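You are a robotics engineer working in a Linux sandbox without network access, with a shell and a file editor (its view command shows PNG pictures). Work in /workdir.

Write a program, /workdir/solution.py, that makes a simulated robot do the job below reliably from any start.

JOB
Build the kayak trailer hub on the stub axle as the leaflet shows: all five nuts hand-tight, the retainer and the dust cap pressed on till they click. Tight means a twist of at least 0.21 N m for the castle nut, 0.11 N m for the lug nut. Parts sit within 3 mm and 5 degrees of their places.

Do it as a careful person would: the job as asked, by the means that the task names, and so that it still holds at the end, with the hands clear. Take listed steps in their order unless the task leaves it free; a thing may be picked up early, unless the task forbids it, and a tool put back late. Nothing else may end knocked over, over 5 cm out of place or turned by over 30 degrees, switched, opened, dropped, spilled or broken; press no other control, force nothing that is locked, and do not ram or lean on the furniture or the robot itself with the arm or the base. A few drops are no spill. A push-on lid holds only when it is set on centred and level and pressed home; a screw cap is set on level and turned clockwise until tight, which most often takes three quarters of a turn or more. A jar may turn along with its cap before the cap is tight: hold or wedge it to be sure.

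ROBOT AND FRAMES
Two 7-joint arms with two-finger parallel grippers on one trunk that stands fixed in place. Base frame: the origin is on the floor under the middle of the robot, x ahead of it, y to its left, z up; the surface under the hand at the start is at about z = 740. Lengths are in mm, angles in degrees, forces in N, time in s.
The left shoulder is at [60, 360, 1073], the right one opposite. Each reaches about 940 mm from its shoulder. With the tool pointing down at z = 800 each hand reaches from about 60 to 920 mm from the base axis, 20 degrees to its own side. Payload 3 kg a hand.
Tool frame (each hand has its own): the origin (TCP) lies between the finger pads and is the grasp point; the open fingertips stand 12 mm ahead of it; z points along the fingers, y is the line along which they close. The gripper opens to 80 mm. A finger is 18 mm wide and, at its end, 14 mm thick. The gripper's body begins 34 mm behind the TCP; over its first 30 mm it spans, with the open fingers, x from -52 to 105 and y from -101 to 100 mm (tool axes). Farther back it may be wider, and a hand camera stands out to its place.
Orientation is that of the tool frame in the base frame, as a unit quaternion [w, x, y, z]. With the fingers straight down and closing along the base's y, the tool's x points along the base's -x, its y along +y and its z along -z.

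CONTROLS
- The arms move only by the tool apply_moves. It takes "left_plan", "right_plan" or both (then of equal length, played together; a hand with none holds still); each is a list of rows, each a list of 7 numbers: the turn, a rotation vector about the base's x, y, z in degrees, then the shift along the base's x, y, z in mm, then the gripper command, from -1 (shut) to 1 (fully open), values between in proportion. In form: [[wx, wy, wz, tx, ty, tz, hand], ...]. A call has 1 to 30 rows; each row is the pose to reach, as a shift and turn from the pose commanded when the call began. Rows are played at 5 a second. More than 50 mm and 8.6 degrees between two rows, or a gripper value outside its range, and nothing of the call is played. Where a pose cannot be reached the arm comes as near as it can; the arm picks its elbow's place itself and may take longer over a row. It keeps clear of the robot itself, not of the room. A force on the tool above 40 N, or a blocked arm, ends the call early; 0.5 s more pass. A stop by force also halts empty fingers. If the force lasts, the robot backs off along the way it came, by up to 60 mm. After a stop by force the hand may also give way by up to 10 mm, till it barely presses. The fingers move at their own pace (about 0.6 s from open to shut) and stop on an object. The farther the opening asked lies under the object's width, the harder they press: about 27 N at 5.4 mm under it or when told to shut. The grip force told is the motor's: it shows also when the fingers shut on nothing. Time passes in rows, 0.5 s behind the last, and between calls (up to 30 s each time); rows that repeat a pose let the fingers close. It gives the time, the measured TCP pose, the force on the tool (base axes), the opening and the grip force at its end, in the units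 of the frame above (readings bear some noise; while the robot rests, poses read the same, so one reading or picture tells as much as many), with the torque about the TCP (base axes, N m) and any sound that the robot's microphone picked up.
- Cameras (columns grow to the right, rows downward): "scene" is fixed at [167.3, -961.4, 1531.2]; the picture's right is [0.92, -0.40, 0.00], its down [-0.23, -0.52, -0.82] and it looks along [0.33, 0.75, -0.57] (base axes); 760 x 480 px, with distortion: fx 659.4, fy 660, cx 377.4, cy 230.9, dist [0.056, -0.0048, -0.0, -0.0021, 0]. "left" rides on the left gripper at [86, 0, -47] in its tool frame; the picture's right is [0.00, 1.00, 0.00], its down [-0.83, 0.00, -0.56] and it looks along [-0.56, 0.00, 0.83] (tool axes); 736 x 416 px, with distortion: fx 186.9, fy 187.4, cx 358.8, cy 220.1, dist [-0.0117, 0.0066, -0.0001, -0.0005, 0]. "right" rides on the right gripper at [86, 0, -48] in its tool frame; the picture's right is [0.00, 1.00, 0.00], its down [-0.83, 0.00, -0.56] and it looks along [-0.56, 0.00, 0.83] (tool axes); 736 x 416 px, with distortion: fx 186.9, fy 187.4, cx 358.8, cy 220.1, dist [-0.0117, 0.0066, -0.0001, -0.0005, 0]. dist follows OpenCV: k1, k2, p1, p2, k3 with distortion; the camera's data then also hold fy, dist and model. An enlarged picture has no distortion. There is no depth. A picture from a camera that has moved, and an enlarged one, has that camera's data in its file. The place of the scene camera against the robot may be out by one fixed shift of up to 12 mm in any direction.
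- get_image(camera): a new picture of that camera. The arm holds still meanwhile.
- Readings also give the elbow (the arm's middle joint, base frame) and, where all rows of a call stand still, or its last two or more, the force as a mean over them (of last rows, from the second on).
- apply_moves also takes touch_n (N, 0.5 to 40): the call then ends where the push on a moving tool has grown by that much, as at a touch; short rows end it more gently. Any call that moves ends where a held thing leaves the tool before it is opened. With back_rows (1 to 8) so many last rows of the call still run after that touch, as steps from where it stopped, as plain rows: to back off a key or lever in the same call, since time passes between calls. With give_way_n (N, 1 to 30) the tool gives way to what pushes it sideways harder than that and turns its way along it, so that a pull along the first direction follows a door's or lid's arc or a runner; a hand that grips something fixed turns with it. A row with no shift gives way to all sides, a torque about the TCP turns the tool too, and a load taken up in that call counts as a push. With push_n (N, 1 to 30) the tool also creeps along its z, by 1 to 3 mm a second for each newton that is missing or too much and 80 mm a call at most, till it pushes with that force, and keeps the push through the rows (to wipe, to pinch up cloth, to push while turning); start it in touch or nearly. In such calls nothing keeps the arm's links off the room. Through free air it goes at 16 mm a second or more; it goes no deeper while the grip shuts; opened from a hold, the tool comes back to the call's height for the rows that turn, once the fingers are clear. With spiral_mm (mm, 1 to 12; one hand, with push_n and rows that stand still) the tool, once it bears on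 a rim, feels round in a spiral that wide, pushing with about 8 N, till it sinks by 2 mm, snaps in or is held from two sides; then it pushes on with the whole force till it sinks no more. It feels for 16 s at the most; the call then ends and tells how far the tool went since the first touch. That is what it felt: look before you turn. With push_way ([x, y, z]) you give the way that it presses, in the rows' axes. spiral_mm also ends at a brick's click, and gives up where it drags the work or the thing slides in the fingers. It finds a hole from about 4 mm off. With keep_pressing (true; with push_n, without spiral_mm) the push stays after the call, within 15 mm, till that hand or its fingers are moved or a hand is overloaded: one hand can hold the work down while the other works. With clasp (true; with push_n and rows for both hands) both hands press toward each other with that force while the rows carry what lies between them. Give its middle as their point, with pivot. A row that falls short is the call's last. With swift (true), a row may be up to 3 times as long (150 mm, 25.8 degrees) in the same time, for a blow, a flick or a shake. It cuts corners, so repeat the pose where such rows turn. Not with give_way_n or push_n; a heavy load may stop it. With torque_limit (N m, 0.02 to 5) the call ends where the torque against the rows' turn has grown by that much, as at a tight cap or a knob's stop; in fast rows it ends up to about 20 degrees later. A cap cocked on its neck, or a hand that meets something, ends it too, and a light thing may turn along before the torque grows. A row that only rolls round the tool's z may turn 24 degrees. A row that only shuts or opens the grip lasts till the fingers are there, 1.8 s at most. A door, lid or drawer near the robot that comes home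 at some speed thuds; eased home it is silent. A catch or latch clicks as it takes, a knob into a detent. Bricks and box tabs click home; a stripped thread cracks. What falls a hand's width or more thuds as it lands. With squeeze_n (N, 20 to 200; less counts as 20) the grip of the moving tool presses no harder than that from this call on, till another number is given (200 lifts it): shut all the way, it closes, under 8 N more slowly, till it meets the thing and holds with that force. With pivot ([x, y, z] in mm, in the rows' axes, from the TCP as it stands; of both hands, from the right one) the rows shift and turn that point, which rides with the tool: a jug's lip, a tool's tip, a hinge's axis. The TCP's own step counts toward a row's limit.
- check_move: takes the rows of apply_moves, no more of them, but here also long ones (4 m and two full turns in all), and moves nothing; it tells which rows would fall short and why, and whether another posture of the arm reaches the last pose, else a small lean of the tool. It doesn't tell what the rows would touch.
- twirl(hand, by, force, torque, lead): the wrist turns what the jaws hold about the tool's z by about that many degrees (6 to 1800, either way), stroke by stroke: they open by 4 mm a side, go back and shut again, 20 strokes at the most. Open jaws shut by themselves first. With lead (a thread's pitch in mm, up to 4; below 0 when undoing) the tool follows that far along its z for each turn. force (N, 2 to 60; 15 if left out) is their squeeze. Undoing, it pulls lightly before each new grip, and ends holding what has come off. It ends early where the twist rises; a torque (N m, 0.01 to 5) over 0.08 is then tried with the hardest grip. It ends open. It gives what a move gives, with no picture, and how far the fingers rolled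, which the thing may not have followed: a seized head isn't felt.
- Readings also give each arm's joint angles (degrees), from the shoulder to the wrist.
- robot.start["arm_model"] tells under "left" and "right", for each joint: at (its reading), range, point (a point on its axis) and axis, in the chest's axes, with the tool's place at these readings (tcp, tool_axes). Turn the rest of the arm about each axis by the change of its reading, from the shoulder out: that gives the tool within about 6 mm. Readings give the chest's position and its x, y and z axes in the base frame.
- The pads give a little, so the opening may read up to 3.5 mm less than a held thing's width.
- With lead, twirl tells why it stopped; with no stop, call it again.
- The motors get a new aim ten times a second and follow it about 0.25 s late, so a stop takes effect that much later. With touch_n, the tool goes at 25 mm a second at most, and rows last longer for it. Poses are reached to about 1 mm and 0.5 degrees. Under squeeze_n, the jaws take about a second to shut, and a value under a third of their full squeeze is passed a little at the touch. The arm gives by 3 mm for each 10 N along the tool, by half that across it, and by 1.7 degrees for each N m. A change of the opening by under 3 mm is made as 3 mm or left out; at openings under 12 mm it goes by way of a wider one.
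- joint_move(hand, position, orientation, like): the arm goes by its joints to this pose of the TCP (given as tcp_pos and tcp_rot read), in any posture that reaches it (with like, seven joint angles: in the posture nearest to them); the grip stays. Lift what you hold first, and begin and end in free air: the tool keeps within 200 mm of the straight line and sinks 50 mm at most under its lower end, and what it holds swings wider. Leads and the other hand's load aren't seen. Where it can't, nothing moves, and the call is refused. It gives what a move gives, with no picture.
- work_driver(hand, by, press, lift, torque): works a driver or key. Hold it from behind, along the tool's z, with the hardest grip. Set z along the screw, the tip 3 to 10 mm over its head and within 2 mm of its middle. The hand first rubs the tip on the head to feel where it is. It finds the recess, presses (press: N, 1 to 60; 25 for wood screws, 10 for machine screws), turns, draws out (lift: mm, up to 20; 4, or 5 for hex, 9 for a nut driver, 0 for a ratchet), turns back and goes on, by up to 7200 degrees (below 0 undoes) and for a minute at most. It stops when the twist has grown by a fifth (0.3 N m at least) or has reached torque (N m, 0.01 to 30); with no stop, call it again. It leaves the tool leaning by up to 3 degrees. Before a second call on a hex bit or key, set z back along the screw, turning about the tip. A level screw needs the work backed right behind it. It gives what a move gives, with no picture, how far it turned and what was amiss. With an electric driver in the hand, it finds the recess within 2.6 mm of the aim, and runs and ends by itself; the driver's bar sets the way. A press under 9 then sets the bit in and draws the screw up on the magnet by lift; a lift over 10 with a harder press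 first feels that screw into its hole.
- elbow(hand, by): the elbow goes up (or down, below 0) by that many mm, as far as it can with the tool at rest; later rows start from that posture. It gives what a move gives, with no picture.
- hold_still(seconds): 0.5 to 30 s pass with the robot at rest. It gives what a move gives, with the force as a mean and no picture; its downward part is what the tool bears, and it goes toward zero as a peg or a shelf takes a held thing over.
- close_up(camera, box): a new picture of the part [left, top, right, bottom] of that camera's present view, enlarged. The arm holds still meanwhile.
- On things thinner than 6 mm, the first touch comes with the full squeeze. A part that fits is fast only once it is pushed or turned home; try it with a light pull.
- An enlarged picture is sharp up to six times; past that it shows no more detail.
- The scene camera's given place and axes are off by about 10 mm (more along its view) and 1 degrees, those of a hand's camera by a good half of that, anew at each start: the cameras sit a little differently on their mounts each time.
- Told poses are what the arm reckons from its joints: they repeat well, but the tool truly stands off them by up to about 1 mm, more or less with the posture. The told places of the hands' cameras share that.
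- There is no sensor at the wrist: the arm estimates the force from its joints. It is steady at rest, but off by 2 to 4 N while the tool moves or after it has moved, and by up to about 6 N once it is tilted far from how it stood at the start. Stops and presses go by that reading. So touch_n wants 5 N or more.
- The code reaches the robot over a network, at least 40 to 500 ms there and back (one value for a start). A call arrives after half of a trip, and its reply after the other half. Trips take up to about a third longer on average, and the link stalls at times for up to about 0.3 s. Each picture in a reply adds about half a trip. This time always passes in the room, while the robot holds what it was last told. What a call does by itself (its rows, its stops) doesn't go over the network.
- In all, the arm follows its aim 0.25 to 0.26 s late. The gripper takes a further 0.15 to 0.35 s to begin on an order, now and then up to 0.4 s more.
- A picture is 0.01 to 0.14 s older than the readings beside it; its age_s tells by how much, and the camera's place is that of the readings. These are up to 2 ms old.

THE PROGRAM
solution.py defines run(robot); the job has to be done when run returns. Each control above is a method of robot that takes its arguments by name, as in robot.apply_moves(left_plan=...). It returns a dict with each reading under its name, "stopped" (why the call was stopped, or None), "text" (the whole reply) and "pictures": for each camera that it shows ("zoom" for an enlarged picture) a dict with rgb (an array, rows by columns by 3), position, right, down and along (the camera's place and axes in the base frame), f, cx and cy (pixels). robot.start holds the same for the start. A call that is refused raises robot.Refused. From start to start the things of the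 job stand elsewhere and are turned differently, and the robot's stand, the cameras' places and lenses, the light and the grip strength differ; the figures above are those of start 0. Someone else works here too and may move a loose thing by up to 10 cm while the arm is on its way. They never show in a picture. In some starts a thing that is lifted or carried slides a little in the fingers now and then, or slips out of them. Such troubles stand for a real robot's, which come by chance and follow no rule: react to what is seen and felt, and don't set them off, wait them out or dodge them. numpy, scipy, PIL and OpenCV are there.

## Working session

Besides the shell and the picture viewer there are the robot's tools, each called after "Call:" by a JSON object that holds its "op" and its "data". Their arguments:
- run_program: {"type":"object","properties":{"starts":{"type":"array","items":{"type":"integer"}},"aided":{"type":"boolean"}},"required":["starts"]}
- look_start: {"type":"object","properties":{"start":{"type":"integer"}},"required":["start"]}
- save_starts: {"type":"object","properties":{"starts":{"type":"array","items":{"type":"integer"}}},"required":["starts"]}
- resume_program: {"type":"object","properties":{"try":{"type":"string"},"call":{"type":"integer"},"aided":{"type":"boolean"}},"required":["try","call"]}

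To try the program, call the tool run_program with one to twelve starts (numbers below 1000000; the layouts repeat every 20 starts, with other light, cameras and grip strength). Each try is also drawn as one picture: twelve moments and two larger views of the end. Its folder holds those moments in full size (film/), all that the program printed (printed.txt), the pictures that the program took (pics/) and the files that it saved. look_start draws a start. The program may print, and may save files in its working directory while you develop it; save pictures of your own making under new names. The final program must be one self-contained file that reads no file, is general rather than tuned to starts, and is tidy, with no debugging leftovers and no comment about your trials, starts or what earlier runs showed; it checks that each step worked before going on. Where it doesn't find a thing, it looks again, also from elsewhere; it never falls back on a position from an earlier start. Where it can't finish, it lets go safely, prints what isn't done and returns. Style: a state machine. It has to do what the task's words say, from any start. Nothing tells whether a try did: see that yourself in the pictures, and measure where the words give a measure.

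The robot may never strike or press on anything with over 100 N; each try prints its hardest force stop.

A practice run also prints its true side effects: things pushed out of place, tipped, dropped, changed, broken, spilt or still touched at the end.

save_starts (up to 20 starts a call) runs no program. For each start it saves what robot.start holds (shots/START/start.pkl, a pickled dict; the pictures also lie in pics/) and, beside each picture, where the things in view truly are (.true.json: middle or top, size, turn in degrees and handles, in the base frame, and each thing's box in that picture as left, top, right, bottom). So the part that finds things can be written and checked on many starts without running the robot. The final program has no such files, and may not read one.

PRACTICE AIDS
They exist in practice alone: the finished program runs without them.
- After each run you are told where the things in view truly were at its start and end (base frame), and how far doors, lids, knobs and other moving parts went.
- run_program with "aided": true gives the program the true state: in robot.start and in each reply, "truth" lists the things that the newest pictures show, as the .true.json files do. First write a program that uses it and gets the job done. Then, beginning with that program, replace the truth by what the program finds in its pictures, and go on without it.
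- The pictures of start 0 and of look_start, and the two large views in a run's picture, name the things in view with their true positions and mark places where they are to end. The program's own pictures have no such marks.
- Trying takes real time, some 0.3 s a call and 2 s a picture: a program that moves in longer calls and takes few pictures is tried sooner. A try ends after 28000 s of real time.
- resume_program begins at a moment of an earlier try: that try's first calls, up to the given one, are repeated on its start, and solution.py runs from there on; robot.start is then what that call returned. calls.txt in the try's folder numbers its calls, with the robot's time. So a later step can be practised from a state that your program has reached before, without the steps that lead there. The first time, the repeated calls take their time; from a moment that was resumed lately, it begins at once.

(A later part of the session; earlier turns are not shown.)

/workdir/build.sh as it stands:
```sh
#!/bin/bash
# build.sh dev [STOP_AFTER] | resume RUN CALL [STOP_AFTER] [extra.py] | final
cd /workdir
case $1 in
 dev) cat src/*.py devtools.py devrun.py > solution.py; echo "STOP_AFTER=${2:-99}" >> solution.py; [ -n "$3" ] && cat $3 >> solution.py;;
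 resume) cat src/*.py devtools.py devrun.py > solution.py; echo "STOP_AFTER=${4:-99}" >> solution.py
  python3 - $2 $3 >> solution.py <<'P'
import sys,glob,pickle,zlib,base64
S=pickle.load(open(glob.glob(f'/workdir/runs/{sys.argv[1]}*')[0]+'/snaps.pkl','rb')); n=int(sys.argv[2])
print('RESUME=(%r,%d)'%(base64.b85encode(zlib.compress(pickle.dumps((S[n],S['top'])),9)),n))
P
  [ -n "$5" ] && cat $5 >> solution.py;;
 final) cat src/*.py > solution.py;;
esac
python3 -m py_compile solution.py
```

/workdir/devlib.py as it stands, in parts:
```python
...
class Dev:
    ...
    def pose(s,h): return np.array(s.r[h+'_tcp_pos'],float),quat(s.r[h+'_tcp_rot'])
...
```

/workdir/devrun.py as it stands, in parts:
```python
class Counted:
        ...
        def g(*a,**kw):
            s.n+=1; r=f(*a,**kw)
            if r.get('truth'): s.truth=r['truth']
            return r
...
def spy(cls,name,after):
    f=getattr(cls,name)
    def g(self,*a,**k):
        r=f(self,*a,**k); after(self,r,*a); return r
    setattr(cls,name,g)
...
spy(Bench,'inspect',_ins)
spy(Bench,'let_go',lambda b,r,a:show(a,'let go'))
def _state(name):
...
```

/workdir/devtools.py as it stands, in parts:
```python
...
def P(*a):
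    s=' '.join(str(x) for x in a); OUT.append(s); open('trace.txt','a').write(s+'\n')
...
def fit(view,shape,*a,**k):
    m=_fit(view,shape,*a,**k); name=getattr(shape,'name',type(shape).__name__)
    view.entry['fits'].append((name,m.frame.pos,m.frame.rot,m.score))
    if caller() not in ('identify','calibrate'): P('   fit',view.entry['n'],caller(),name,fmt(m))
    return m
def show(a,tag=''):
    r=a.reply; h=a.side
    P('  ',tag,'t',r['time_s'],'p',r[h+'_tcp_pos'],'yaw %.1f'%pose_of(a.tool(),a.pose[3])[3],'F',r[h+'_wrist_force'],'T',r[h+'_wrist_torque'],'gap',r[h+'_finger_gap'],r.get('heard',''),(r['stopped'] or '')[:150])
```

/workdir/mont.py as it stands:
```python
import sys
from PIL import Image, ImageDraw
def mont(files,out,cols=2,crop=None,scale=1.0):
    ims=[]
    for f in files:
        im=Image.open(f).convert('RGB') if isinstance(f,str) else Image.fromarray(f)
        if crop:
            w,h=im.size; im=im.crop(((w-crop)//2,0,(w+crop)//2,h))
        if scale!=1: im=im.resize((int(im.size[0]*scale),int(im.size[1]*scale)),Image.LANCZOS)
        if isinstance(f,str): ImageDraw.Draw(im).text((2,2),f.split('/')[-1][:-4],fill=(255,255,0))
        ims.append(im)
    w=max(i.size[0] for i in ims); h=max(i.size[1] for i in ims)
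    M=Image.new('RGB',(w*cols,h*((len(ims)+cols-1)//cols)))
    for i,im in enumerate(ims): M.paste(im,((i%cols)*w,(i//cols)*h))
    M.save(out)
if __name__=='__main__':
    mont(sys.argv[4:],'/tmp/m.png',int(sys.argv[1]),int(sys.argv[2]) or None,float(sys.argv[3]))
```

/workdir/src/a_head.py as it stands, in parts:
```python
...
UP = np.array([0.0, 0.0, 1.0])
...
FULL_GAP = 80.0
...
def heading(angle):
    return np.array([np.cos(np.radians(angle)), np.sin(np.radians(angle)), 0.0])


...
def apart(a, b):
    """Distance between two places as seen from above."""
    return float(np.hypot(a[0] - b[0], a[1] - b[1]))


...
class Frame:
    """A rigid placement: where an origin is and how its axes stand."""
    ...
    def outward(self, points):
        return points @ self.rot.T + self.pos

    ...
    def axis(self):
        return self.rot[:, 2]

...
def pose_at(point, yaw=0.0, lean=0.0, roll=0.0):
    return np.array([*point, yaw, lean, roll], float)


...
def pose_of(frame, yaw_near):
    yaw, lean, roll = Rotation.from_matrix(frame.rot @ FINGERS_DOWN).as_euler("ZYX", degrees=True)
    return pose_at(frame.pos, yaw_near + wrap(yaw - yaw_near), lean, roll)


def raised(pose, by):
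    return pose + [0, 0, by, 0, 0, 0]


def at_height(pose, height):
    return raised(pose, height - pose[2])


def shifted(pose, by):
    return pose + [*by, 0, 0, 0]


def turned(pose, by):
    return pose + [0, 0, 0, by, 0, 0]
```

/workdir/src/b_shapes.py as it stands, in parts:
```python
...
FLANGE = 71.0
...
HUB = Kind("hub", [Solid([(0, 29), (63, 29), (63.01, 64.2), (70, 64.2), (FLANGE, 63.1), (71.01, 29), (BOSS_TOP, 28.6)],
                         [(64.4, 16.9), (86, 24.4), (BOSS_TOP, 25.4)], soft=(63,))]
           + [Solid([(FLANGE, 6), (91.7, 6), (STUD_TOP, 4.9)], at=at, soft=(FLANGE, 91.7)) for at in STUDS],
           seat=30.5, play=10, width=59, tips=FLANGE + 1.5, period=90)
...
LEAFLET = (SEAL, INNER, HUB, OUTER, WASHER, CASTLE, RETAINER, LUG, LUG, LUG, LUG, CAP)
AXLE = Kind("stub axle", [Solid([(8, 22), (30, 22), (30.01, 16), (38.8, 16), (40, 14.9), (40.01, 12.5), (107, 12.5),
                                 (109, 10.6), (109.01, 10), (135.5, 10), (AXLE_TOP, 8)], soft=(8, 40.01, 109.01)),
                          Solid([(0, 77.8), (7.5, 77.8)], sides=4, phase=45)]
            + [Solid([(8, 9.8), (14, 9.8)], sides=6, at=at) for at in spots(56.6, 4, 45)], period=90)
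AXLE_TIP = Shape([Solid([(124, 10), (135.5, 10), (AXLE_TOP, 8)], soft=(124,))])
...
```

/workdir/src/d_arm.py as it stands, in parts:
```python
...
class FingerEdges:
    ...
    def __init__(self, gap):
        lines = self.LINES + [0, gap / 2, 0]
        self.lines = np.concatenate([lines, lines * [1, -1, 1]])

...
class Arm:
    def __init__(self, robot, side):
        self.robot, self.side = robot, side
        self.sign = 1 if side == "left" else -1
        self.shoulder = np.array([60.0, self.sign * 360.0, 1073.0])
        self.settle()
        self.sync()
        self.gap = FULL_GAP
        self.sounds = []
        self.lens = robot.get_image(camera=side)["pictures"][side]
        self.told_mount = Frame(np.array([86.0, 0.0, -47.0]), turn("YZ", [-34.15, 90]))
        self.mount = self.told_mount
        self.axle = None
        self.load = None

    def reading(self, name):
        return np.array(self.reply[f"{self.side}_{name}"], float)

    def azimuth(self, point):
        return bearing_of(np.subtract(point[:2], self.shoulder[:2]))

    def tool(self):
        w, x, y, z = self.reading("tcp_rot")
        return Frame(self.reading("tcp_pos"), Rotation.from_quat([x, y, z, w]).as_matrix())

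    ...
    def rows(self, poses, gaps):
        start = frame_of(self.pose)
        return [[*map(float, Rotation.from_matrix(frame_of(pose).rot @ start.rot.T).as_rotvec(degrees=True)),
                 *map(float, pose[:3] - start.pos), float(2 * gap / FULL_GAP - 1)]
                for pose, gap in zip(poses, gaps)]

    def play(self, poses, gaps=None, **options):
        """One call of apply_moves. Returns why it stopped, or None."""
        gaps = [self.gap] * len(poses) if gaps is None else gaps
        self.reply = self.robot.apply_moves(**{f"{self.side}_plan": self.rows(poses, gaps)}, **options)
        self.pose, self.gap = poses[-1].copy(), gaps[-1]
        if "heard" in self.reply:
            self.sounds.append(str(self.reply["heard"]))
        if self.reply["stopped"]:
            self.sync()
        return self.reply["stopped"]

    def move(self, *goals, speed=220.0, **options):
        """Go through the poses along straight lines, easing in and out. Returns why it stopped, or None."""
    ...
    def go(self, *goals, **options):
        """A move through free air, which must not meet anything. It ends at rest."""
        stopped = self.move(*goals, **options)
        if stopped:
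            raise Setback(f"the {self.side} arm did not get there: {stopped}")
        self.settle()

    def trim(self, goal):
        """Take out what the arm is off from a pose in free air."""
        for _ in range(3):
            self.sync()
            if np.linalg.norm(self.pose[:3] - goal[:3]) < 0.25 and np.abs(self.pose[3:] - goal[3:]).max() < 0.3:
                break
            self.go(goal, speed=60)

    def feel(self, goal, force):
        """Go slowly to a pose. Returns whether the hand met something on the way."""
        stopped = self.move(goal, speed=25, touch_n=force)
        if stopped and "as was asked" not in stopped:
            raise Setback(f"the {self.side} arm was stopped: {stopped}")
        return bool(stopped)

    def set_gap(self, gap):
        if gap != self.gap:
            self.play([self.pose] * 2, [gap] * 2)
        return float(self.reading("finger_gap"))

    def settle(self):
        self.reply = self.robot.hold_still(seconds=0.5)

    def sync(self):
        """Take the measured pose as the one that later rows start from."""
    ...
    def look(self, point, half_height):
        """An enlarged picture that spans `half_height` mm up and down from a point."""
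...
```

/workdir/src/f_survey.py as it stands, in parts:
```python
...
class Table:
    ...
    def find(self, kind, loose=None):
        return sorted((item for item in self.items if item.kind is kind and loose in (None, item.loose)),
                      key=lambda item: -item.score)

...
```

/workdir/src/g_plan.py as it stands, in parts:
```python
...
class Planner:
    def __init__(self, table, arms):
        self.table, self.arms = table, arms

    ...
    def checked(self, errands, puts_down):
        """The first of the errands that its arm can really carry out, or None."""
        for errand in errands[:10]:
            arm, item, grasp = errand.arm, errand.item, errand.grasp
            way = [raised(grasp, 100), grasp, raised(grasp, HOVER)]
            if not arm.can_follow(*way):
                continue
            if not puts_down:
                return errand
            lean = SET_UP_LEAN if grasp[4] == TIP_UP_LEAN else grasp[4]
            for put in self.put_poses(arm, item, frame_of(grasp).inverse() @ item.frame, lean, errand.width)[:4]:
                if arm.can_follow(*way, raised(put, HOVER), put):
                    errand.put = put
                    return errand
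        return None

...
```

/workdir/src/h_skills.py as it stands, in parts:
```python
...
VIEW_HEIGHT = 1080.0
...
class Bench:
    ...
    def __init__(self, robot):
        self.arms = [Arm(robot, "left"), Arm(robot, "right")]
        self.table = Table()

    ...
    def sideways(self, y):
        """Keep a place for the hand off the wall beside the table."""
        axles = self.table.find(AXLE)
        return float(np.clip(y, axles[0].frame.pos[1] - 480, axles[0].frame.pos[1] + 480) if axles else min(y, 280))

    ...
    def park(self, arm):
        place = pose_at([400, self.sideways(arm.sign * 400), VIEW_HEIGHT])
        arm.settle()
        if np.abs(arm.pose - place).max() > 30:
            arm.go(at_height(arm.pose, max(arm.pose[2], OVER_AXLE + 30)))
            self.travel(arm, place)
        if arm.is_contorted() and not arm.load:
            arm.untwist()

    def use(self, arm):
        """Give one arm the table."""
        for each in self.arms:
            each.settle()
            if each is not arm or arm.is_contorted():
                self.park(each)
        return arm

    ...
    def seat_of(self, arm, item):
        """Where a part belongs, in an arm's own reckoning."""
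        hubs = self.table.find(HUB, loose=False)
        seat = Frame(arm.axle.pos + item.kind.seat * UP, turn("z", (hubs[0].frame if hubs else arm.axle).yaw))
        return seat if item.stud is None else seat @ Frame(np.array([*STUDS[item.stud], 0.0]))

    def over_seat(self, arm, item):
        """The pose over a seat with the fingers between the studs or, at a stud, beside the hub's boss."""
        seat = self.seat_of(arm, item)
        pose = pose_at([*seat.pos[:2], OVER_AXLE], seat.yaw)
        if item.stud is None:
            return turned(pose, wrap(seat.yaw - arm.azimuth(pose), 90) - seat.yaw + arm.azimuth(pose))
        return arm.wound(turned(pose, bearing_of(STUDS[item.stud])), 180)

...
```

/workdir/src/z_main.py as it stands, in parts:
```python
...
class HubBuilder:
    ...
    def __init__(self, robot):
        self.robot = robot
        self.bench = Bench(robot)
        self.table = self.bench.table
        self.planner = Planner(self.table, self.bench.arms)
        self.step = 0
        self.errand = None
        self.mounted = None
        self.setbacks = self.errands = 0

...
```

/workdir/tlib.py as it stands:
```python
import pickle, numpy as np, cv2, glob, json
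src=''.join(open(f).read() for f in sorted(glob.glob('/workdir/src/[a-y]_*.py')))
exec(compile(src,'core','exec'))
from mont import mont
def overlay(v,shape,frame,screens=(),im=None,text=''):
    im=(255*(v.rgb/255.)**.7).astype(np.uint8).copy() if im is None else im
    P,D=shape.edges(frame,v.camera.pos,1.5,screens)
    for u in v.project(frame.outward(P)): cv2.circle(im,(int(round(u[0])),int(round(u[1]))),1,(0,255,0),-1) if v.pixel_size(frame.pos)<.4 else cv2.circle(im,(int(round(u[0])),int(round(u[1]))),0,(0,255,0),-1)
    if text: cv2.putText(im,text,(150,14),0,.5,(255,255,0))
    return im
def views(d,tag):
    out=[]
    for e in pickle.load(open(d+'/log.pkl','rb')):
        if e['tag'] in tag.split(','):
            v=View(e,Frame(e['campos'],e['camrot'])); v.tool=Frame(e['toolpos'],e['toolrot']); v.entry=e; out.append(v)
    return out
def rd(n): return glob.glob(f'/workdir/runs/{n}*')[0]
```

Call:
{"op": "run_program", "data": {"starts": [0], "aided": true}}

```text
start 0: the program ran to its end; ended at 356 s after 320 calls; force stops 0; side effects: none; picture: runs/024_start0/film.png
truly, at the start (base frame, mm): grease seal middle [546.0, 26.0, 744.0], turned 7.0 degrees; taper bearing middle [715.0, 290.0, 748.0], turned 172.0 degrees; taper bearing middle [516.0, -139.0, 747.0], turned -81.0 degrees; alloy wheel hub middle [727.0, 133.0, 786.0], turned -176.0 degrees; spindle washer middle [788.0, -14.0, 760.0], turned -75.0 degrees; castle nut middle [607.0, -116.0, 749.0], turned 156.0 degrees; blue nut retainer middle [568.0, -327.0, 746.0], turned -53.0 degrees; lug nut middle [545.0, 162.0, 749.0], turned -27.0 degrees; lug nut middle [650.0, 409.0, 749.0], turned -144.0 degrees; lug nut middle [566.0, -250.0, 749.0], turned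 76.0 degrees; lug nut middle [645.0, -245.0, 749.0], turned -25.0 degrees; dust cap middle [461.0, 14.0, 756.0], turned 127.0 degrees
truly, at the end (base frame, mm): grease seal middle [650.0, 0.0, 776.0], turned -23.0 degrees; taper bearing middle [650.0, 0.0, 788.0], turned -143.0 degrees; taper bearing middle [516.0, -139.0, 747.0], turned -81.0 degrees; alloy wheel hub middle [651.0, 0.0, 818.0], turned -178.0 degrees; spindle washer middle [771.0, 329.0, 742.0], turned -48.0 degrees; castle nut middle [607.0, -116.0, 749.0], turned 156.0 degrees; blue nut retainer middle [568.0, -327.0, 746.0], turned -53.0 degrees; lug nut middle [545.0, 162.0, 749.0], turned -27.0 degrees; lug nut middle [650.0, 409.0, 749.0], turned -144.0 degrees; lug nut middle [566.0, -250.0, 749.0], turned 76.0 degrees; lug nut middle [645.0, -245.0, 749.0], turned -25.0 degrees; dust cap middle [461.0, 14.0, 756.0], turned 127.0 degrees; washer stand middle [788.0, -14.0, 752.0], turned -75.0 degrees; leaflet middle [946.0, 18.0, 873.0], turned -90.0 degrees
step 3 calls 320 real 225 cpu 15
```

```bash
cd /workdir && cut -c1-220 runs/024*/trace.txt
```

```text
SURVEY call 4 t 2.2 grease seal
   calib left [1.95 2.6  2.94] 0.41
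   calib right [-0.44 -0.64 -0.08] 0.43
   fit 34 gauge Shape [649.95  -1.31 738.97] tilt 0.1 yaw -0.2 score 0.57
   fit 35 gauge Shape [650.82   0.07 738.97] tilt 0.1 yaw -0.2 score 0.56
   gauge left [650.02  -0.1  740.05]
   fit 36 gauge Shape [650.6   -0.73 738.97] tilt 0.1 yaw -0.2 score 0.63
   fit 37 gauge Shape [650.     0.22 738.97] tilt 0.1 yaw -0.2 score 0.54
   gauge right [650.08  -0.25 739.75]
   item dust cap [460.5  12.8 756.1] tilt 0 yaw -1 score 0.99
   item grease seal [546.5  24.4 743. ] tilt 0 yaw 0 score 0.95
   item lug nut [545.  161.1 749.9] tilt 90 yaw -90 score 0.75
   item stub axle [650.3  -1.6 808. ] tilt 0 yaw -0 score 0.59
   item outer bearing [ 514.9 -138.5  749.9] tilt 0 yaw 0 score 0.82
   item inner bearing [714.6 289.3 747.3] tilt 0 yaw 0 score 0.88
   item castle nut [ 606.2 -116.6  747.3] tilt 0 yaw 36 score 0.84
   item hub [726.6 132.3 785.7] tilt 0 yaw 1 score 0.70
   item washer [787.8 -15.5 760.4] tilt 0 yaw 0 score 0.88
   item washer stand [787.8 -15.5 752. ] tilt 0 yaw 0 score 1.00
   item retainer [ 568.5 -327.5  745.3] tilt 0 yaw 0 score 0.89
   item lug nut [ 565.3 -249.5  750.1] tilt 90 yaw -24 score 0.86
   item lug nut [ 644.7 -244.5  750.3] tilt 90 yaw -62 score 0.78
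   item lug nut [649.5 407.7 749.9] tilt 90 yaw -48 score 0.76
   cannot follow left [array([546.,  24., 753., -30.,   0.,   0.])]
   cannot follow left [array([546.,  24., 753., -15.,   0.,   0.])]
   cannot follow left [array([546.,  24., 753.,   0.,   0.,   0.])]
CHOOSE grease seal right [546.  24. 753.  30.   0.   0.] cost 0.2 put None cpu 0.1 [  4.  38.  34.  92. -24.  58. -42.]
FETCH call 162 t 174.1 grease seal
   fit 38 pick grease seal [546.65  25.65 739.09] tilt 0.0 yaw 0.0 score 0.95
   fit 39 in_hand grease seal [546.64  25.1  761.57] tilt 0.3 yaw -0.1 score 0.95
   held [ 0.2  -0.06 13.53] [-0.1 -0. ] gap 47.5
MOUNT call 177 t 192.3 grease seal
   fit 40 in_hand grease seal [650.47  -0.95 912.99] tilt 0.2 yaw -30.5 score 0.96
   held [ 0.1  -0.03 13.62] [-0.  -0.1] gap 47.5
   let go t 215.1 p [649.8, -0.1, 848.0] yaw -0.3 F [0.5, 0.0, -0.2] T [0.06, 0.22, -0.12] gap 58.5  
SECURE call 199 t 217.9 grease seal
   fit 41 inspect grease seal [649.8   -0.69 774.06] tilt 2.4 yaw 1.2 score 0.92
   inspect grease seal high 2.31 off [-0.28 -0.44]
      TRUE grease seal [650.0, 0.0, 779.0] yaw -23.0 tilt 3 [773.0, 784.0]
CHOOSE inner bearing left [715. 289. 753. -45.   0.   0.] cost 0.2 put None cpu 0.0 [ 20. -41. -24. 152. -17.  68.   8.]
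FETCH call 206 t 223.3 inner bearing
   fit 42 pick inner bearing [714.93 290.13 739.92] tilt 0.1 yaw 0.0 score 0.84
   fit 43 in_hand inner bearing [714.4  290.39 762.11] tilt 0.3 yaw -0.0 score 0.77
   held [ 0.51  0.03 12.69] [-0.2  0.5] gap 44.8
MOUNT call 225 t 248.1 inner bearing
   fit 44 in_hand inner bearing [650.01  -0.02 913.08] tilt 0.4 yaw 44.7 score 0.74
   held [ 0.46  0.04 12.72] [-0.2  0.5] gap 44.8
   let go t 271.2 p [651.0, 0.1, 849.2] yaw -0.2 F [0.2, -0.2, -0.7] T [-0.26, -0.19, 0.17] gap 55.9  
SECURE call 247 t 274.0 inner bearing
   fit 45 inspect inner bearing [649.97  -0.33 781.69] tilt 2.1 yaw 0.3 score 0.81
   inspect inner bearing high 1.64 off [-0.05 -0.23]
      TRUE grease seal [650.0, 0.0, 777.0] yaw -23.0 tilt 2 [772.0, 783.0]
      TRUE taper bearing [650.0, 0.0, 789.0] yaw -143.0 tilt 2 [780.0, 797.0]
   cannot follow left [array([ 786.,  -14.,  768., -210.,   20.,    0.])]
   cannot follow right [array([787., -16., 769.,  45., -10.,   0.])]
   cannot follow right [array([786., -14., 768., 150.,  20.,   0.])]
CHOOSE washer left [786. -14. 768. -30. -20.   0.] cost 5.1 put [768. 330. 755.  -2. -20.   0.] cpu 0.9 [ 53.  36. -27.  91.  18.  56.  21.]
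FETCH call 258 t 279.4 hub
   fit 46 pick washer [787.9  -14.41 758.24] tilt 0.1 yaw 0.0 score 0.86
   fit 47 in_hand washer [788.03 -14.79 779.55] tilt 0.2 yaw -0.3 score 0.91
   held [ 1.59  0.11 10.54] [-19.5  -0.1] gap 38.0
SET_DOWN call 273 t 298.5 hub
   fit 48 in_hand washer [769.83 330.24 769.45] tilt 0.2 yaw 27.5 score 0.92
   held [ 1.65  0.1  10.51] [-19.5  -0.1] gap 38.0
   let go t 308.0 p [768.3, 329.5, 755.2] yaw -2.7 F [-1.0, 0.2, -0.9] T [-0.07, -0.14, 0.12] gap 50.2  
CHOOSE hub left [727. 132. 824.   1.   0.   0.] cost 0.1 put None cpu 0.4 [ 18.  46. -14. 103.  35.  14. -26.]
FETCH call 283 t 310.3 hub
   fit 49 pick hub [727.02 132.47 739.35] tilt 0.1 yaw 0.8 score 0.75
   fit 50 in_hand hub [726.75 132.88 761.51] tilt 0.2 yaw 1.7 score 0.70
   held [ 0.49 -0.09 83.79] [-0.1  0.1] gap 58.1
MOUNT call 298 t 328.3 hub
   fit 51 in_hand hub [649.98  -0.2  912.3 ] tilt 0.4 yaw -0.6 score 0.72
   held [ 0.49 -0.12 83.81] [-0.1  0.1] gap 58.1
   let go t 347.8 p [651.4, -0.5, 855.5] yaw -1.3 F [-0.2, -1.1, -0.1] T [-0.2, -0.06, -0.08] gap 69.2  
SECURE call 314 t 350.4 hub
   fit 52 inspect hub [650.02  -0.95 771.64] tilt 0.8 yaw 0.8 score 0.76
   inspect hub high 1.09 off [ 0.   -0.85]
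      TRUE grease seal [650.0, 0.0, 776.0] yaw -23.0 tilt 2 [771.0, 781.0]
      TRUE taper bearing [650.0, 0.0, 788.0] yaw -143.0 tilt 1 [780.0, 796.0]
      TRUE alloy wheel hub [651.0, 0.0, 818.0] yaw -178.0 tilt 1 [771.0, 865.0]
```

```bash
cd /workdir && python3 - <<'E'
p='src/d_arm.py'; s=open(p).read()
s=s.replace('''    def __init__(self, robot, side):
        self.robot, self.side = robot, side''','''    def __init__(self, robot, side, readings):
        self.robot, self.side, self.readings = robot, side, readings''')
s=s.replace('''self.reply[f"{self.side}_{name}"]''','''self.readings[f"{self.side}_{name}"]''')
s=s.replace('''        self.reply = self.robot.apply_moves(**{f"{self.side}_plan": self.rows(poses, gaps)}, **options)
        self.pose, self.gap = poses[-1].copy(), gaps[-1]
        if "heard" in self.reply:
            self.sounds.append(str(self.reply["heard"]))
        if self.reply["stopped"]:
            self.sync()
        return self.reply["stopped"]''','''        reply = self.robot.apply_moves(**{f"{self.side}_plan": self.rows(poses, gaps)}, **options)
        self.take_in(reply)
        self.pose, self.gap = poses[-1].copy(), gaps[-1]
        if reply["stopped"]:
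            self.sync()
        return reply["stopped"]''')
s=s.replace('''        self.reply = self.robot.hold_still(seconds=0.5)

    def sync''','''        self.take_in(self.robot.hold_still(seconds=0.5))

    def sync''')
s=s.replace('''    def azimuth(self, point):''','''    def take_in(self, reply):
        self.readings.clear()
        self.readings.update(reply)
        if "heard" in reply:
            self.sounds.append(str(reply["heard"]))

    def azimuth(self, point):''')
s=s.replace('''        self.settle()
        self.sync()
        self.gap = FULL_GAP
        self.sounds = []
''','''        self.sounds = []
        self.settle()
        self.sync()
        self.gap = FULL_GAP
''')
open(p,'w').write(s)
p='src/h_skills.py'; s=open(p).read()
s=s.replace('''        self.arms = [Arm(robot, "left"), Arm(robot, "right")]''','''        readings = {}
        self.arms = [Arm(robot, side, readings) for side in ("left", "right")]''')
s=s.replace('''        place = pose_at([400, self.sideways(arm.sign * 400), VIEW_HEIGHT])
        arm.settle()
''','''        place = pose_at([570, self.sideways(arm.sign * 520), VIEW_HEIGHT])
''')
s=s.replace('''            each.settle()
            if each is not arm''','''            if each is not arm''')
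open(p,'w').write(s)
p='src/g_plan.py'; s=open(p).read()
s=s.replace('''    def __init__(self, table, arms):
        self.table, self.arms = table, arms''','''    def __init__(self, bench):
        self.bench, self.table, self.arms = bench, bench.table, bench.arms''')
s=s.replace('''            arm, item, grasp = errand.arm, errand.item, errand.grasp''','''            arm, item, grasp = self.bench.use(errand.arm), errand.item, errand.grasp''')
open(p,'w').write(s)
p='src/z_main.py'; s=open(p).read()
s=s.replace("Planner(self.table, self.bench.arms)","Planner(self.bench)")
open(p,'w').write(s)
for p in ('devtools.py','devrun.py'):
    s=open(p).read(); s=s.replace('.reply','.readings')
    if p=='devrun.py': s=s.replace("spy(Bench,'let_go'","spy(Arm,'trim',lambda a,r,g:P('   trim',(pose_of(a.tool(),g[3])-g).round(2),a.reading('joint angles').round()))\nspy(Bench,'let_go'")
    open(p,'w').write(s)
E
tail -8 runs/024*/calls.txt; ./build.sh resume 024 314
```

```text
313 349.4 s apply_moves
314 350.4 s hold_still
315 351.5 s hold_still
316 352.5 s hold_still
317 353.6 s hold_still
318 354.8 s apply_moves
319 355.8 s hold_still
320 355.9 s close_up
```

Call:
{"op": "resume_program", "data": {"try": "024_start0", "call": 314, "aided": true}}

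```text
start 0: the program ran to its end; ended at 899 s after 575 calls; force stops 0; side effects: none; picture: runs/025_start0/film.png
truly, at the start (base frame, mm): grease seal middle [546.0, 26.0, 744.0], turned 7.0 degrees; taper bearing middle [715.0, 290.0, 748.0], turned 172.0 degrees; taper bearing middle [516.0, -139.0, 747.0], turned -81.0 degrees; alloy wheel hub middle [727.0, 133.0, 786.0], turned -176.0 degrees; spindle washer middle [788.0, -14.0, 760.0], turned -75.0 degrees; castle nut middle [607.0, -116.0, 749.0], turned 156.0 degrees; blue nut retainer middle [568.0, -327.0, 746.0], turned -53.0 degrees; lug nut middle [545.0, 162.0, 749.0], turned -27.0 degrees; lug nut middle [650.0, 409.0, 749.0], turned -144.0 degrees; lug nut middle [566.0, -250.0, 749.0], turned 76.0 degrees; lug nut middle [645.0, -245.0, 749.0], turned -25.0 degrees; dust cap middle [461.0, 14.0, 756.0], turned 127.0 degrees
truly, at the end (base frame, mm): taper bearing middle [650.0, 0.0, 843.0], turned -118.0 degrees; alloy wheel hub middle [650.0, 0.0, 817.0], turned -178.0 degrees; spindle washer middle [649.0, 0.0, 852.0], turned -55.0 degrees; castle nut middle [650.0, 0.0, 863.0], turned -24.0 degrees; blue nut retainer middle [650.0, 0.0, 868.0], turned -52.0 degrees; lug nut middle [545.0, 162.0, 749.0], turned -27.0 degrees; lug nut middle [650.0, 409.0, 749.0], turned -144.0 degrees; lug nut middle [566.0, -250.0, 749.0], turned 76.0 degrees; lug nut middle [645.0, -245.0, 749.0], turned -25.0 degrees; dust cap middle [461.0, 14.0, 756.0], turned 127.0 degrees
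Setback: the outer bearing is no longer where it was
Setback: the hand cannot get at the lug nut
Setback: the hand cannot get at the lug nut
Setback: the hand cannot get at the lug nut
Setback: the hand cannot get at the lug nut
Setback: the hand cannot get at the lug nut
Setback: the hand cannot get at the lug nut
Setback: the hand cannot get at the lug nut
Setback: the hand cannot get at the lug nut
Setback: the hand cannot get at the lug nut
Not done: lug nut, lug nut, lug nut, lug nut, dust cap.
step 7 calls 889 real 579 cpu 121
```

```bash
cd /workdir && grep -v "   item" runs/025*/trace.txt | cut -c1-220 | head -120
```

```text
SECURE call 318 t 352.6 hub
   fit 0 inspect hub [650.05  -0.61 771.75] tilt 0.8 yaw 1.8 score 0.80
   inspect hub high 1.2 off [ 0.03 -0.51]
      TRUE grease seal [650.0, 0.0, 776.0] yaw -23.0 tilt 2 [771.0, 781.0]
      TRUE taper bearing [650.0, 0.0, 788.0] yaw -143.0 tilt 1 [780.0, 796.0]
      TRUE alloy wheel hub [651.0, 0.0, 818.0] yaw -178.0 tilt 1 [771.0, 865.0]
   untwist left [-11.3  -4.5  -1.8 122.5   0.   62.1 -12.9]
CHOOSE outer bearing right [ 515. -139.  765.   30.    0.    0.] cost 0.0 put None cpu 0.1 [-11.  -4.  -2. 122.  -1.  62. -13.]
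FETCH call 332 t 370.4 outer bearing
   fit 1 pick outer bearing [ 514.32 -140.48  742.39] tilt 0.1 yaw 0.2 score 0.44
   SETBACK the outer bearing is no longer where it was
RECOVER call 336 t 375.9 outer bearing
SEARCH call 340 t 381.2 outer bearing
CHOOSE outer bearing right [ 515. -139.  763.   30.    0.    0.] cost 0.0 put None cpu 0.0 [ 10.   5.  17. 120.   8.  73.  24.]
FETCH call 347 t 385.8 outer bearing
   fit 5 pick outer bearing [ 515.2  -139.54  740.68] tilt 0.1 yaw -0.0 score 0.81
   fit 6 in_hand outer bearing [ 515.58 -139.81  761.88] tilt 0.2 yaw -0.0 score 0.74
   held [-0.69 -0.09 23.21] [0.2 0.1] gap 45.6
MOUNT call 359 t 400.6 outer bearing
   fit 7 in_hand outer bearing [649.67  -0.42 912.75] tilt 0.1 yaw -28.0 score 0.73
   held [-0.84 -0.09 23.35] [0.2 0.1] gap 45.6
   trim [-0.64  0.48  0.5   0.04 -0.11 -0.12] [ 21.  36.  13.  93. -10.  52.  35.]
   trim [ 0.16 -0.02  0.45  0.16 -0.    0.23] [ 21.  39.  12.  93. -10.  49.  35.]
   let go t 423.4 p [649.4, -0.3, 870.4] yaw 1.9 F [-0.1, 0.5, 1.0] T [-0.14, 0.19, 0.01] gap 55.5  
SECURE call 381 t 426.0 outer bearing
   fit 8 sight_hub hub [651.1   -1.3  770.21] tilt 0.1 yaw 2.4 score 0.57
   fit 9 inspect outer bearing [649.51  -0.66 845.16] tilt 0.2 yaw 2.4 score 0.73
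   inspect outer bearing high 10.41 off [-0.57 -0.41]
      TRUE grease seal [650.0, 0.0, 776.0] yaw -23.0 tilt 0 [772.0, 780.0]
      TRUE taper bearing [650.0, 0.0, 788.0] yaw -143.0 tilt 0 [780.0, 795.0]
      TRUE taper bearing [650.0, 0.0, 852.0] yaw -109.0 tilt 180 [845.0, 860.0]
      TRUE alloy wheel hub [651.0, -1.0, 818.0] yaw -178.0 tilt 1 [770.0, 865.0]
   play t 434.9 p [649.7, 0.2, 870.6] yaw 2.3 F [-0.1, 0.1, 0.3] T [-0.06, 0.09, -0.01] gap 22.4  stopped in row 4 (right hand): the force on the tool changed by as much as was asked; the commanded pose now lies on the r
CHOOSE washer left [770. 330. 753.  -3.   0.   0.] cost 0.0 put None cpu 0.1 [-11.  -4.  -2. 122.   0.  62. -13.]
FETCH call 400 t 448.0 washer
   fit 10 pick washer [770.53 329.03 740.01] tilt 0.0 yaw 27.4 score 0.93
   fit 11 in_hand washer [769.74 329.14 762.57] tilt 0.2 yaw 27.4 score 0.97
   held [ 0.51  0.03 12.43] [0.1 0.5] gap 37.6
MOUNT call 412 t 462.4 washer
   fit 12 in_hand washer [649.38  -0.22 913.15] tilt 0.2 yaw 32.3 score 0.95
   held [ 0.46  0.04 12.45] [0.1 0.5] gap 37.6
   trim [-0.58 -0.08 -0.21 -0.02  0.22  0.35] [26. 37.  7. 92. -6. 52. 37.]
   trim [ 0.12  0.12  0.35 -0.02  0.23  0.  ] [25. 39.  7. 93. -6. 49. 37.]
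   let go t 485.3 p [650.5, 0.0, 870.7] yaw 2.4 F [0.2, -0.3, 0.9] T [-0.01, -0.08, 0.21] gap 49.8  
SECURE call 434 t 487.7 washer
   fit 13 sight_hub hub [651.05  -0.88 770.7 ] tilt 0.1 yaw 2.2 score 0.59
   fit 14 inspect washer [649.5   -0.19 858.24] tilt 1.6 yaw 3.4 score 0.84
   inspect washer high 8.19 off [-0.52 -0.09]
      TRUE grease seal [650.0, 0.0, 776.0] yaw -23.0 tilt 0 [772.0, 780.0]
      TRUE taper bearing [650.0, 0.0, 788.0] yaw -143.0 tilt 0 [780.0, 795.0]
      TRUE taper bearing [651.0, 0.0, 851.0] yaw -109.0 tilt 179 [842.0, 859.0]
      TRUE alloy wheel hub [651.0, -1.0, 818.0] yaw -178.0 tilt 1 [770.0, 865.0]
      TRUE spindle washer [650.0, 0.0, 860.0] yaw -43.0 tilt 1 [857.0, 863.0]
CHOOSE castle nut right [ 606. -118.  759.   66.  -10.    0.] cost 2.6 put [ 529. -150.  759.   24.  -10.    0.] cpu 0.3 [ -8.  -4.  -5. 122.  -1.  62. -13.]
FETCH call 444 t 498.8 castle nut
   fit 15 pick castle nut [ 606.84 -116.16  740.27] tilt 0.0 yaw 36.3 score 0.74
   fit 16 in_hand castle nut [ 607.2  -116.16  762.17] tilt 0.2 yaw 36.4 score 0.65
   held [ 1.92 -0.03 18.48] [-10.   -0.3] gap 29.6
SET_DOWN call 456 t 513.8 castle nut
   fit 17 in_hand castle nut [ 530.34 -150.35  765.52] tilt 0.0 yaw -6.1 score 0.68
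   held [ 1.87 -0.03 18.54] [-10.1  -0.3] gap 29.6
   let go t 521.6 p [529.2, -150.1, 759.9] yaw 24.4 F [0.1, -0.3, -1.1] T [-0.01, 0.23, -0.03] gap 39.5  
CHOOSE castle nut right [ 530. -150.  758.   24.    0.    0.] cost 0.0 put None cpu 0.0 [ 27.  23.  -2. 140.   6.   7.  -5.]
FETCH call 466 t 524.1 castle nut
   fit 18 pick castle nut [ 530.68 -149.14  740.01] tilt 0.0 yaw -5.8 score 0.76
   fit 19 in_hand castle nut [ 530.42 -149.17  762.2 ] tilt 0.3 yaw -6.0 score 0.64
   held [ 0.43 -0.11 17.9 ] [-0.2  0.1] gap 29.6
MOUNT call 478 t 536.9 castle nut
   fit 20 in_hand castle nut [649.85  -0.02 912.48] tilt 0.4 yaw -27.5 score 0.67
   held [ 0.38 -0.1  17.92] [-0.1  0.1] gap 29.6
   trim [ 0.24 -0.27  0.43 -0.12 -0.01  0.46] [35. 36. -5. 93.  4. 51. 27.]
   play t 550.8 p [650.7, -0.6, 879.5] yaw 2.1 F [1.6, -0.2, 1.0] T [0.02, 0.35, -0.02] gap 29.6  stopped in row 7 (right hand): the force on the tool changed by as much as was asked; the commanded pose now lies on the r
   let go t 552.1 p [650.7, -0.6, 879.4] yaw 2.1 F [1.5, -0.2, 0.6] T [0.03, 0.31, -0.02] gap 39.5  
SECURE call 493 t 554.5 castle nut
   fit 21 sight_hub hub [651.12  -1.33 770.19] tilt 0.1 yaw 2.5 score 0.60
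   fit 22 inspect castle nut [649.95  -0.45 861.78] tilt 0.4 yaw -28.0 score 0.68
   inspect castle nut high 8.03 off [-0.14 -0.2 ]
      TRUE grease seal [650.0, 0.0, 776.0] yaw -23.0 tilt 0 [772.0, 780.0]
      TRUE taper bearing [650.0, 0.0, 788.0] yaw -143.0 tilt 0 [780.0, 795.0]
      TRUE taper bearing [650.0, 0.0, 850.0] yaw -109.0 tilt 180 [842.0, 858.0]
      TRUE alloy wheel hub [651.0, -1.0, 818.0] yaw -178.0 tilt 1 [770.0, 865.0]
      TRUE spindle washer [650.0, 0.0, 860.0] yaw -43.0 tilt 0 [857.0, 862.0]
      TRUE castle nut [650.0, 0.0, 871.0] yaw 92.0 tilt 0 [861.0, 880.0]
   trim [-0.48  0.35  0.72 -0.17  0.51  0.04] [ 27.  38.   6.  93.  -5.  50. -28.]
   play t 669.9 p [650.4, -0.5, 874.7] yaw -36.7 F [0.6, 0.9, -1.2] T [-0.1, -0.06, 0.0] gap 29.6  stopped in row 12 (right hand): the torque grew by the amount asked; the commanded pose is now the measured one
   play t 671.2 p [650.2, -0.6, 874.5] yaw -54.4 F [0.3, 0.5, -0.4] T [0.02, 0.17, -0.39] gap 29.6  stopped in row 3 (right hand): the torque grew by the amount asked; the commanded pose is now the measured one
   fit 23 sight_hub hub [650.47  -0.99 770.55] tilt 0.0 yaw 2.2 score 0.70
   fit 24 inspect castle nut [650.02  -0.56 854.6 ] tilt 1.2 yaw -24.2 score 0.70
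   inspect castle nut high 0.85 off [-0.06 -0.31]
      TRUE grease seal [650.0, 0.0, 776.0] yaw -23.0 tilt 0 [772.0, 780.0]
      TRUE taper bearing [650.0, 0.0, 787.0] yaw -143.0 tilt 0 [780.0, 795.0]
      TRUE taper bearing [650.0, 0.0, 843.0] yaw -118.0 tilt 180 [835.0, 850.0]
      TRUE alloy wheel hub [650.0, 0.0, 817.0] yaw -178.0 tilt 0 [771.0, 864.0]
      TRUE spindle washer [649.0, 0.0, 852.0] yaw -55.0 tilt 0 [850.0, 854.0]
      TRUE castle nut [650.0, 0.0, 863.0] yaw -24.0 tilt 0 [854.0, 872.0]
CHOOSE retainer right [ 569. -327.  754.    0.    0.    0.] cost 0.0 put None cpu 0.0 [36. 33. -5. 92.  3. 55. 26.]
FETCH call 543 t 678.6 retainer
   fit 25 pick retainer [ 568.66 -327.39  739.35] tilt 0.0 yaw 0.2 score 0.59
   fit 26 in_hand retainer [ 568.16 -327.88  761.57] tilt 0.2 yaw 0.1 score 0.90
   held [ 0.51 -0.03 13.54] [-0.  -0.3] gap 39.9
MOUNT call 555 t 694.1 retainer
   fit 27 in_hand retainer [649.87  -0.3  912.51] tilt 0.1 yaw 2.0 score 0.83
   held [ 0.43 -0.04 13.59] [ 0.  -0.3] gap 39.9
   trim [-0.31  0.19  0.46 -0.22 -0.23  0.34] [36. 36. -6. 93.  5. 51. 27.]
   play t 708.6 p [650.4, -0.0, 876.6] yaw 1.9 F [1.6, 0.1, 1.3] T [-0.13, 0.24, 0.02] gap 39.9  stopped in row 6 (right hand): the force on the tool changed by as much as was asked; the commanded pose now lies on the ro
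   let go t 710.0 p [650.3, -0.0, 876.5] yaw 1.9 F [1.7, 0.4, 0.3] T [-0.13, 0.25, 0.01] gap 50.9  
SECURE call 570 t 712.4 retainer
   fit 28 sight_hub hub [650.61  -1.07 770.6 ] tilt 0.0 yaw 2.2 score 0.69
   fit 29 inspect retainer [649.89  -0.29 863.5 ] tilt 0.2 yaw 1.8 score 0.82
   inspect retainer high 1.75 off [-0.19 -0.04]
      TRUE grease seal [650.0, 0.0, 776.0] yaw -23.0 tilt 0 [772.0, 780.0]
      TRUE taper bearing [650.0, 0.0, 787.0] yaw -143.0 tilt 0 [780.0, 795.0]
      TRUE taper bearing [650.0, 0.0, 843.0] yaw -118.0 tilt 180 [835.0, 850.0]
      TRUE alloy wheel hub [650.0, 0.0, 817.0] yaw -178.0 tilt 0 [771.0, 864.0]
      TRUE spindle washer [649.0, 0.0, 852.0] yaw -55.0 tilt 0 [850.0, 854.0]
      TRUE castle nut [650.0, 0.0, 863.0] yaw -24.0 tilt 0 [854.0, 872.0]
      TRUE blue nut retainer [650.0, 0.0, 869.0] yaw -51.0 tilt 0 [863.0, 875.0]
   play t 720.6 p [650.2, -0.4, 887.5] yaw 2.4 F [0.2, 0.0, -0.1] T [0.11, 0.17, -0.08] gap 23.2  stopped in row 4 (right hand): the force on the tool changed by as much as was asked; the commanded pose now lies on the r
   play t 725.2 p [649.9, -0.6, 886.3] yaw 2.4 F [-0.9, -0.8, 17.7] T [0.05, 0.27, -0.08] gap 23.2 snap 
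   fit 30 sight_hub hub [650.46  -0.75 770.29] tilt 0.0 yaw 2.2 score 0.69
```

```bash
cd /workdir && grep -v "   item\|TRUE" runs/025*/trace.txt | cut -c1-200 | sed -n '94,112p'; cat > /tmp/e1.py <<'E'
def EXPERIMENT(b):
    B=b.bench; a=B.arms[1]; it=b.mounted
    def tr(tag):
        a.robot.get_image(camera='right'); P(tag,[(t['name'][:9],t['centre'],t['tilt']) for t in a.robot.truth if apart(t['centre'],a.axle.pos)<6 and t['centre'][2]>800])
    over=B.over_seat(a,it); a.go(over); a.sync(); p0=a.pose.copy()
    for d in ([0,0,0],[.3,0,0],[.3,0,0],[.3,0,0],[-.3,0,0],[-.3,0,0],[-.3,0,0],[-.3,0,0],[0,.4,0],[0,.4,0],[0,-.4,0],[0,-.4,0],[0,0,-.5],[0,0,-.5],[0,0,-3],[0,0,-3],[0,0,6]):
        a.play([shifted(a.pose,d)]); e1=a.reading('tcp_pos')-a.pose[:3]; a.settle(); e2=a.reading('tcp_pos')-a.pose[:3]; a.settle(); e3=a.reading('tcp_pos')-a.pose[:3]
        P(d,e1.round(2),e2.round(2),e3.round(2))
    tr('before'); a.set_gap(72); g=at_height(over,a.axle.pos[2]+HUB.seat+HUB.tips+12+2); a.go(raised(g,20)); a.feel(g,8); a.settle(); a.trim(g)
    a.set_gap(0); show(a,'grip'); tr('gripped')
    a.go(turned(g,25),g); tr('turned')
    a.go(*[shifted(g,1.0*heading(k)) for k in range(0,720,45)],g); tr('circled')
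    a.set_gap(72); tr('open'); a.go(over)
E
./build.sh resume 025 381 99 /tmp/e1.py
```

```text
   SETBACK the hand cannot get at the lug nut
RECOVER call 653 t 747.8 lug nut
   cannot follow left [array([ 545.,  161.,  754., -208.,    0.,    0.])]
   cannot follow left [array([ 544.,  162.,  754., -208.,   10.,    0.])]
   SETBACK the hand cannot get at the lug nut
RECOVER call 685 t 769.4 lug nut
   cannot follow left [array([ 545.,  161.,  754., -208.,    0.,    0.])]
   cannot follow left [array([ 544.,  162.,  754., -208.,   10.,    0.])]
   SETBACK the hand cannot get at the lug nut
RECOVER call 707 t 785.2 lug nut
   cannot follow left [array([ 545.,  161.,  754., -208.,    0.,    0.])]
   cannot follow left [array([ 544.,  162.,  754., -208.,   10.,    0.])]
   SETBACK the hand cannot get at the lug nut
RECOVER call 719 t 795.9 lug nut
SEARCH call 721 t 801.7 lug nut
   SETBACK the hand cannot get at the lug nut
RECOVER call 767 t 807.9 lug nut
   SETBACK the hand cannot get at the lug nut
RECOVER call 779 t 830.0 lug nut
```

Call:
{"op": "resume_program", "data": {"try": "025_start0", "call": 381, "aided": true}}

```text
start 0: the program ran to its end; ended at 505 s after 81 calls; force stops 0; side effects: none; picture: runs/026_start0/film.png
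truly, at the start (base frame, mm): grease seal middle [546.0, 26.0, 744.0], turned 7.0 degrees; taper bearing middle [715.0, 290.0, 748.0], turned 172.0 degrees; taper bearing middle [516.0, -139.0, 747.0], turned -81.0 degrees; alloy wheel hub middle [727.0, 133.0, 786.0], turned -176.0 degrees; spindle washer middle [788.0, -14.0, 760.0], turned -75.0 degrees; castle nut middle [607.0, -116.0, 749.0], turned 156.0 degrees; blue nut retainer middle [568.0, -327.0, 746.0], turned -53.0 degrees; lug nut middle [545.0, 162.0, 749.0], turned -27.0 degrees; lug nut middle [650.0, 409.0, 749.0], turned -144.0 degrees; lug nut middle [566.0, -250.0, 749.0], turned 76.0 degrees; lug nut middle [645.0, -245.0, 749.0], turned -25.0 degrees; dust cap middle [461.0, 14.0, 756.0], turned 127.0 degrees
truly, at the end (base frame, mm): taper bearing middle [650.0, 0.0, 852.0], turned -109.0 degrees; alloy wheel hub middle [650.0, 0.0, 818.0], turned -178.0 degrees; spindle washer middle [771.0, 329.0, 742.0], turned -48.0 degrees; castle nut middle [607.0, -116.0, 749.0], turned 156.0 degrees; blue nut retainer middle [568.0, -327.0, 746.0], turned -53.0 degrees; lug nut middle [545.0, 162.0, 749.0], turned -27.0 degrees; lug nut middle [650.0, 409.0, 749.0], turned -144.0 degrees; lug nut middle [566.0, -250.0, 749.0], turned 76.0 degrees; lug nut middle [645.0, -245.0, 749.0], turned -25.0 degrees; dust cap middle [461.0, 14.0, 756.0], turned 127.0 degrees; washer stand middle [788.0, -14.0, 752.0], turned -75.0 degrees; leaflet middle [946.0, 18.0, 873.0], turned -90.0 degrees
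step 3 calls 462 real 49 cpu 1
```

```bash
cd /workdir && cut -c1-220 runs/026*/trace.txt
```

```text
[0, 0, 0] [ 0.   0.  -0.1] [ 0.  -0.1 -0.1] [ 0.   0.  -0.1]
[0.3, 0, 0] [ 0.4 -0.5 -0.1] [ 0.4 -0.5  0. ] [ 0.4 -0.5 -0.1]
[0.3, 0, 0] [ 0.1 -0.5 -0.1] [ 0.1 -0.5 -0.1] [ 0.1 -0.5 -0.1]
[0.3, 0, 0] [-0.2 -0.4 -0.1] [-0.2 -0.4 -0.1] [-0.2 -0.5 -0.1]
[-0.3, 0, 0] [ 0.1 -0.4 -0.1] [ 0.1 -0.4 -0.1] [ 0.1 -0.4 -0.1]
[-0.3, 0, 0] [ 0.4 -0.5 -0.1] [ 0.4 -0.5 -0.1] [ 0.4 -0.5 -0.1]
[-0.3, 0, 0] [ 0.7 -0.5 -0.1] [ 0.7 -0.5 -0.1] [ 0.7 -0.5 -0.1]
[-0.3, 0, 0] [ 0.1 -0.2  0. ] [ 0.1 -0.3 -0.1] [ 0.1 -0.3 -0.1]
[0, 0.4, 0] [ 0.1 -0.7 -0.1] [ 0.1 -0.7 -0.1] [ 0.1 -0.7 -0.1]
[0, 0.4, 0] [ 0.1 -1.1 -0.1] [ 0.1 -1.1 -0.1] [ 0.1 -1.1 -0.1]
[0, -0.4, 0] [ 0.1 -0.7 -0.1] [ 0.1 -0.7 -0.1] [ 0.1 -0.7 -0.1]
[0, -0.4, 0] [ 0.1 -0.2 -0.1] [ 0.1 -0.3 -0.1] [ 0.1 -0.3 -0.1]
[0, 0, -0.5] [ 0.1 -0.3  0.4] [ 0.1 -0.3  0.4] [ 0.1 -0.3  0.4]
[0, 0, -0.5] [-0.4 -1.  -0.1] [-0.4 -0.9 -0.1] [-0.4 -0.9 -0.1]
[0, 0, -3] [-0.1 -0.9 -0.8] [ 0.  -0.8 -0.4] [ 0.  -0.8 -0.5]
[0, 0, -3] [-0.4 -0.9  0.3] [-0.3 -0.9  0.4] [-0.3 -0.9  0.4]
[0, 0, 6] [ 0.1 -0.9  0.4] [ 0.  -0.9  0. ] [ 0.  -0.9  0.1]
before [('taper bea', [650.0, 0.0, 852.0], 180), ('alloy whe', [651.0, -1.0, 818.0], 1)]
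   trim [ 0.22  0.65 -0.25 -0.3  -0.34 -0.12] [ 22.  40.  11.  93. -10.  47.  36.]
   grip t 492.7 p [650.3, 0.0, 856.5] yaw 1.4 F [-0.1, -1.5, -0.4] T [0.0, 0.08, 0.03] gap 58.1  
gripped [('taper bea', [650.0, 0.0, 852.0], 180), ('alloy whe', [651.0, 0.0, 818.0], 1)]
turned [('taper bea', [650.0, 0.0, 852.0], 180), ('alloy whe', [651.0, 0.0, 818.0], 1)]
circled [('taper bea', [650.0, 0.0, 852.0], 180), ('alloy whe', [650.0, 0.0, 818.0], 1)]
open [('taper bea', [650.0, 0.0, 852.0], 180), ('alloy whe', [650.0, 0.0, 818.0], 1)]
```

```bash
cd /workdir && cat > /tmp/e1.py <<'E'
def EXPERIMENT(b):
    B=b.bench; a=B.arms[1]; it=b.mounted
    def tr(tag):
        a.robot.get_image(camera='right'); P(tag,[(t['name'][:9],t['centre'],t['yaw'],t['tilt']) for t in a.robot.truth if apart(t['centre'],a.axle.pos)<6 and t['centre'][2]>800],a.reading('tcp_pos'),a.reading('wrist_force'))
    over=B.over_seat(a,it); a.go(over); a.sync()
    seat=B.seat_of(a,B.table.find(HUB)[0]); v=a.look(seat.outward(FLANGE*UP),62,'hub'); m=fit(v,HUB,[seat],(1.5,1.5,1),[2,2,2,2,2,5],[(AXLE,a.axle)]); P(np.degrees(m.frame.axis[:2]))
    a.look(seat.outward(80*UP),30,'bore')
    goal=raised(over,-20); aim=goal.copy()
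    for k in range(5):
        a.move(raised(aim,4),aim,speed=25); a.settle(); e=a.reading('tcp_pos')-goal[:3]; P('repeat',e.round(2)); aim=shifted(aim,-e)
    a.sync()
    a.set_gap(72); g=at_height(over,a.axle.pos[2]+HUB.seat+HUB.tips+12+2); a.go(raised(g,20)); a.feel(g,8); a.settle(); a.sync(); a.go(g)
    a.set_gap(0); tr('gripped')
    a.go(turned(g,25)); tr('turned'); a.go(g)
    for k in range(0,360,45):
        a.go(shifted(g,2.5*heading(k))); tr('circ %d'%k)
    a.go(g); 
    for z in (3,5,8):
        a.go(raised(g,z)); tr('lift %d'%z)
    a.go(g); tr('down')
    a.set_gap(72); tr('open'); a.go(over); a.look(seat.outward(80*UP),30,'bore')
E
./build.sh resume 025 381 99 /tmp/e1.py
cat > shw.py <<'E'
import sys,glob,pickle,cv2,numpy as np
from tlib import *
d=sorted(glob.glob('/workdir/runs/*'))[-1] if sys.argv[1]=='last' else glob.glob(f'/workdir/runs/{sys.argv[1]}*')[0]
sel=sys.argv[2].split(','); ims=[]
K={k.name:k for k in (*LEAFLET,AXLE)}; K['Shape']=AXLE_TIP
for v in views(d,None):
    e=v.entry
    if e['tag'] in sel or str(e['n']) in sel:
        im=(255*(v.rgb/255.)**.7).astype(np.uint8).copy(); txt=''
        if e['fits'] and len(sys.argv)<=5:
            n,p,r,s=max(e['fits'],key=lambda f:f[3]); txt='%s %.2f'%(n,s)
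            if n in K: overlay(v,K[n],Frame(p,r),im=im)
        c=0 if e['tag']=='study' and v.f<400 else 130
        im=np.ascontiguousarray(im[::-1,::-1][:,c:im.shape[1]-c]); cv2.putText(im,'%d %s %s'%(e['n'],e['tag'],txt),(3,16),0,.55,(255,255,0),1); ims.append(im)
print(len(ims)); mont(ims,'/tmp/m.png',int(sys.argv[3]) if len(sys.argv)>3 else 3,None,float(sys.argv[4]) if len(sys.argv)>4 else 1)
E
python3 - <<'E'
s=open('/workdir/tlib.py').read()
s=s.replace("""        if e['tag'] in tag.split(','):
""","""        if tag is None or e['tag'] in tag.split(','):
            if 'png' in e: e['rgb']=cv2.imdecode(e['png'],1)
""")
open('/workdir/tlib.py','w').write(s)
E
```

```text
(no output)
```

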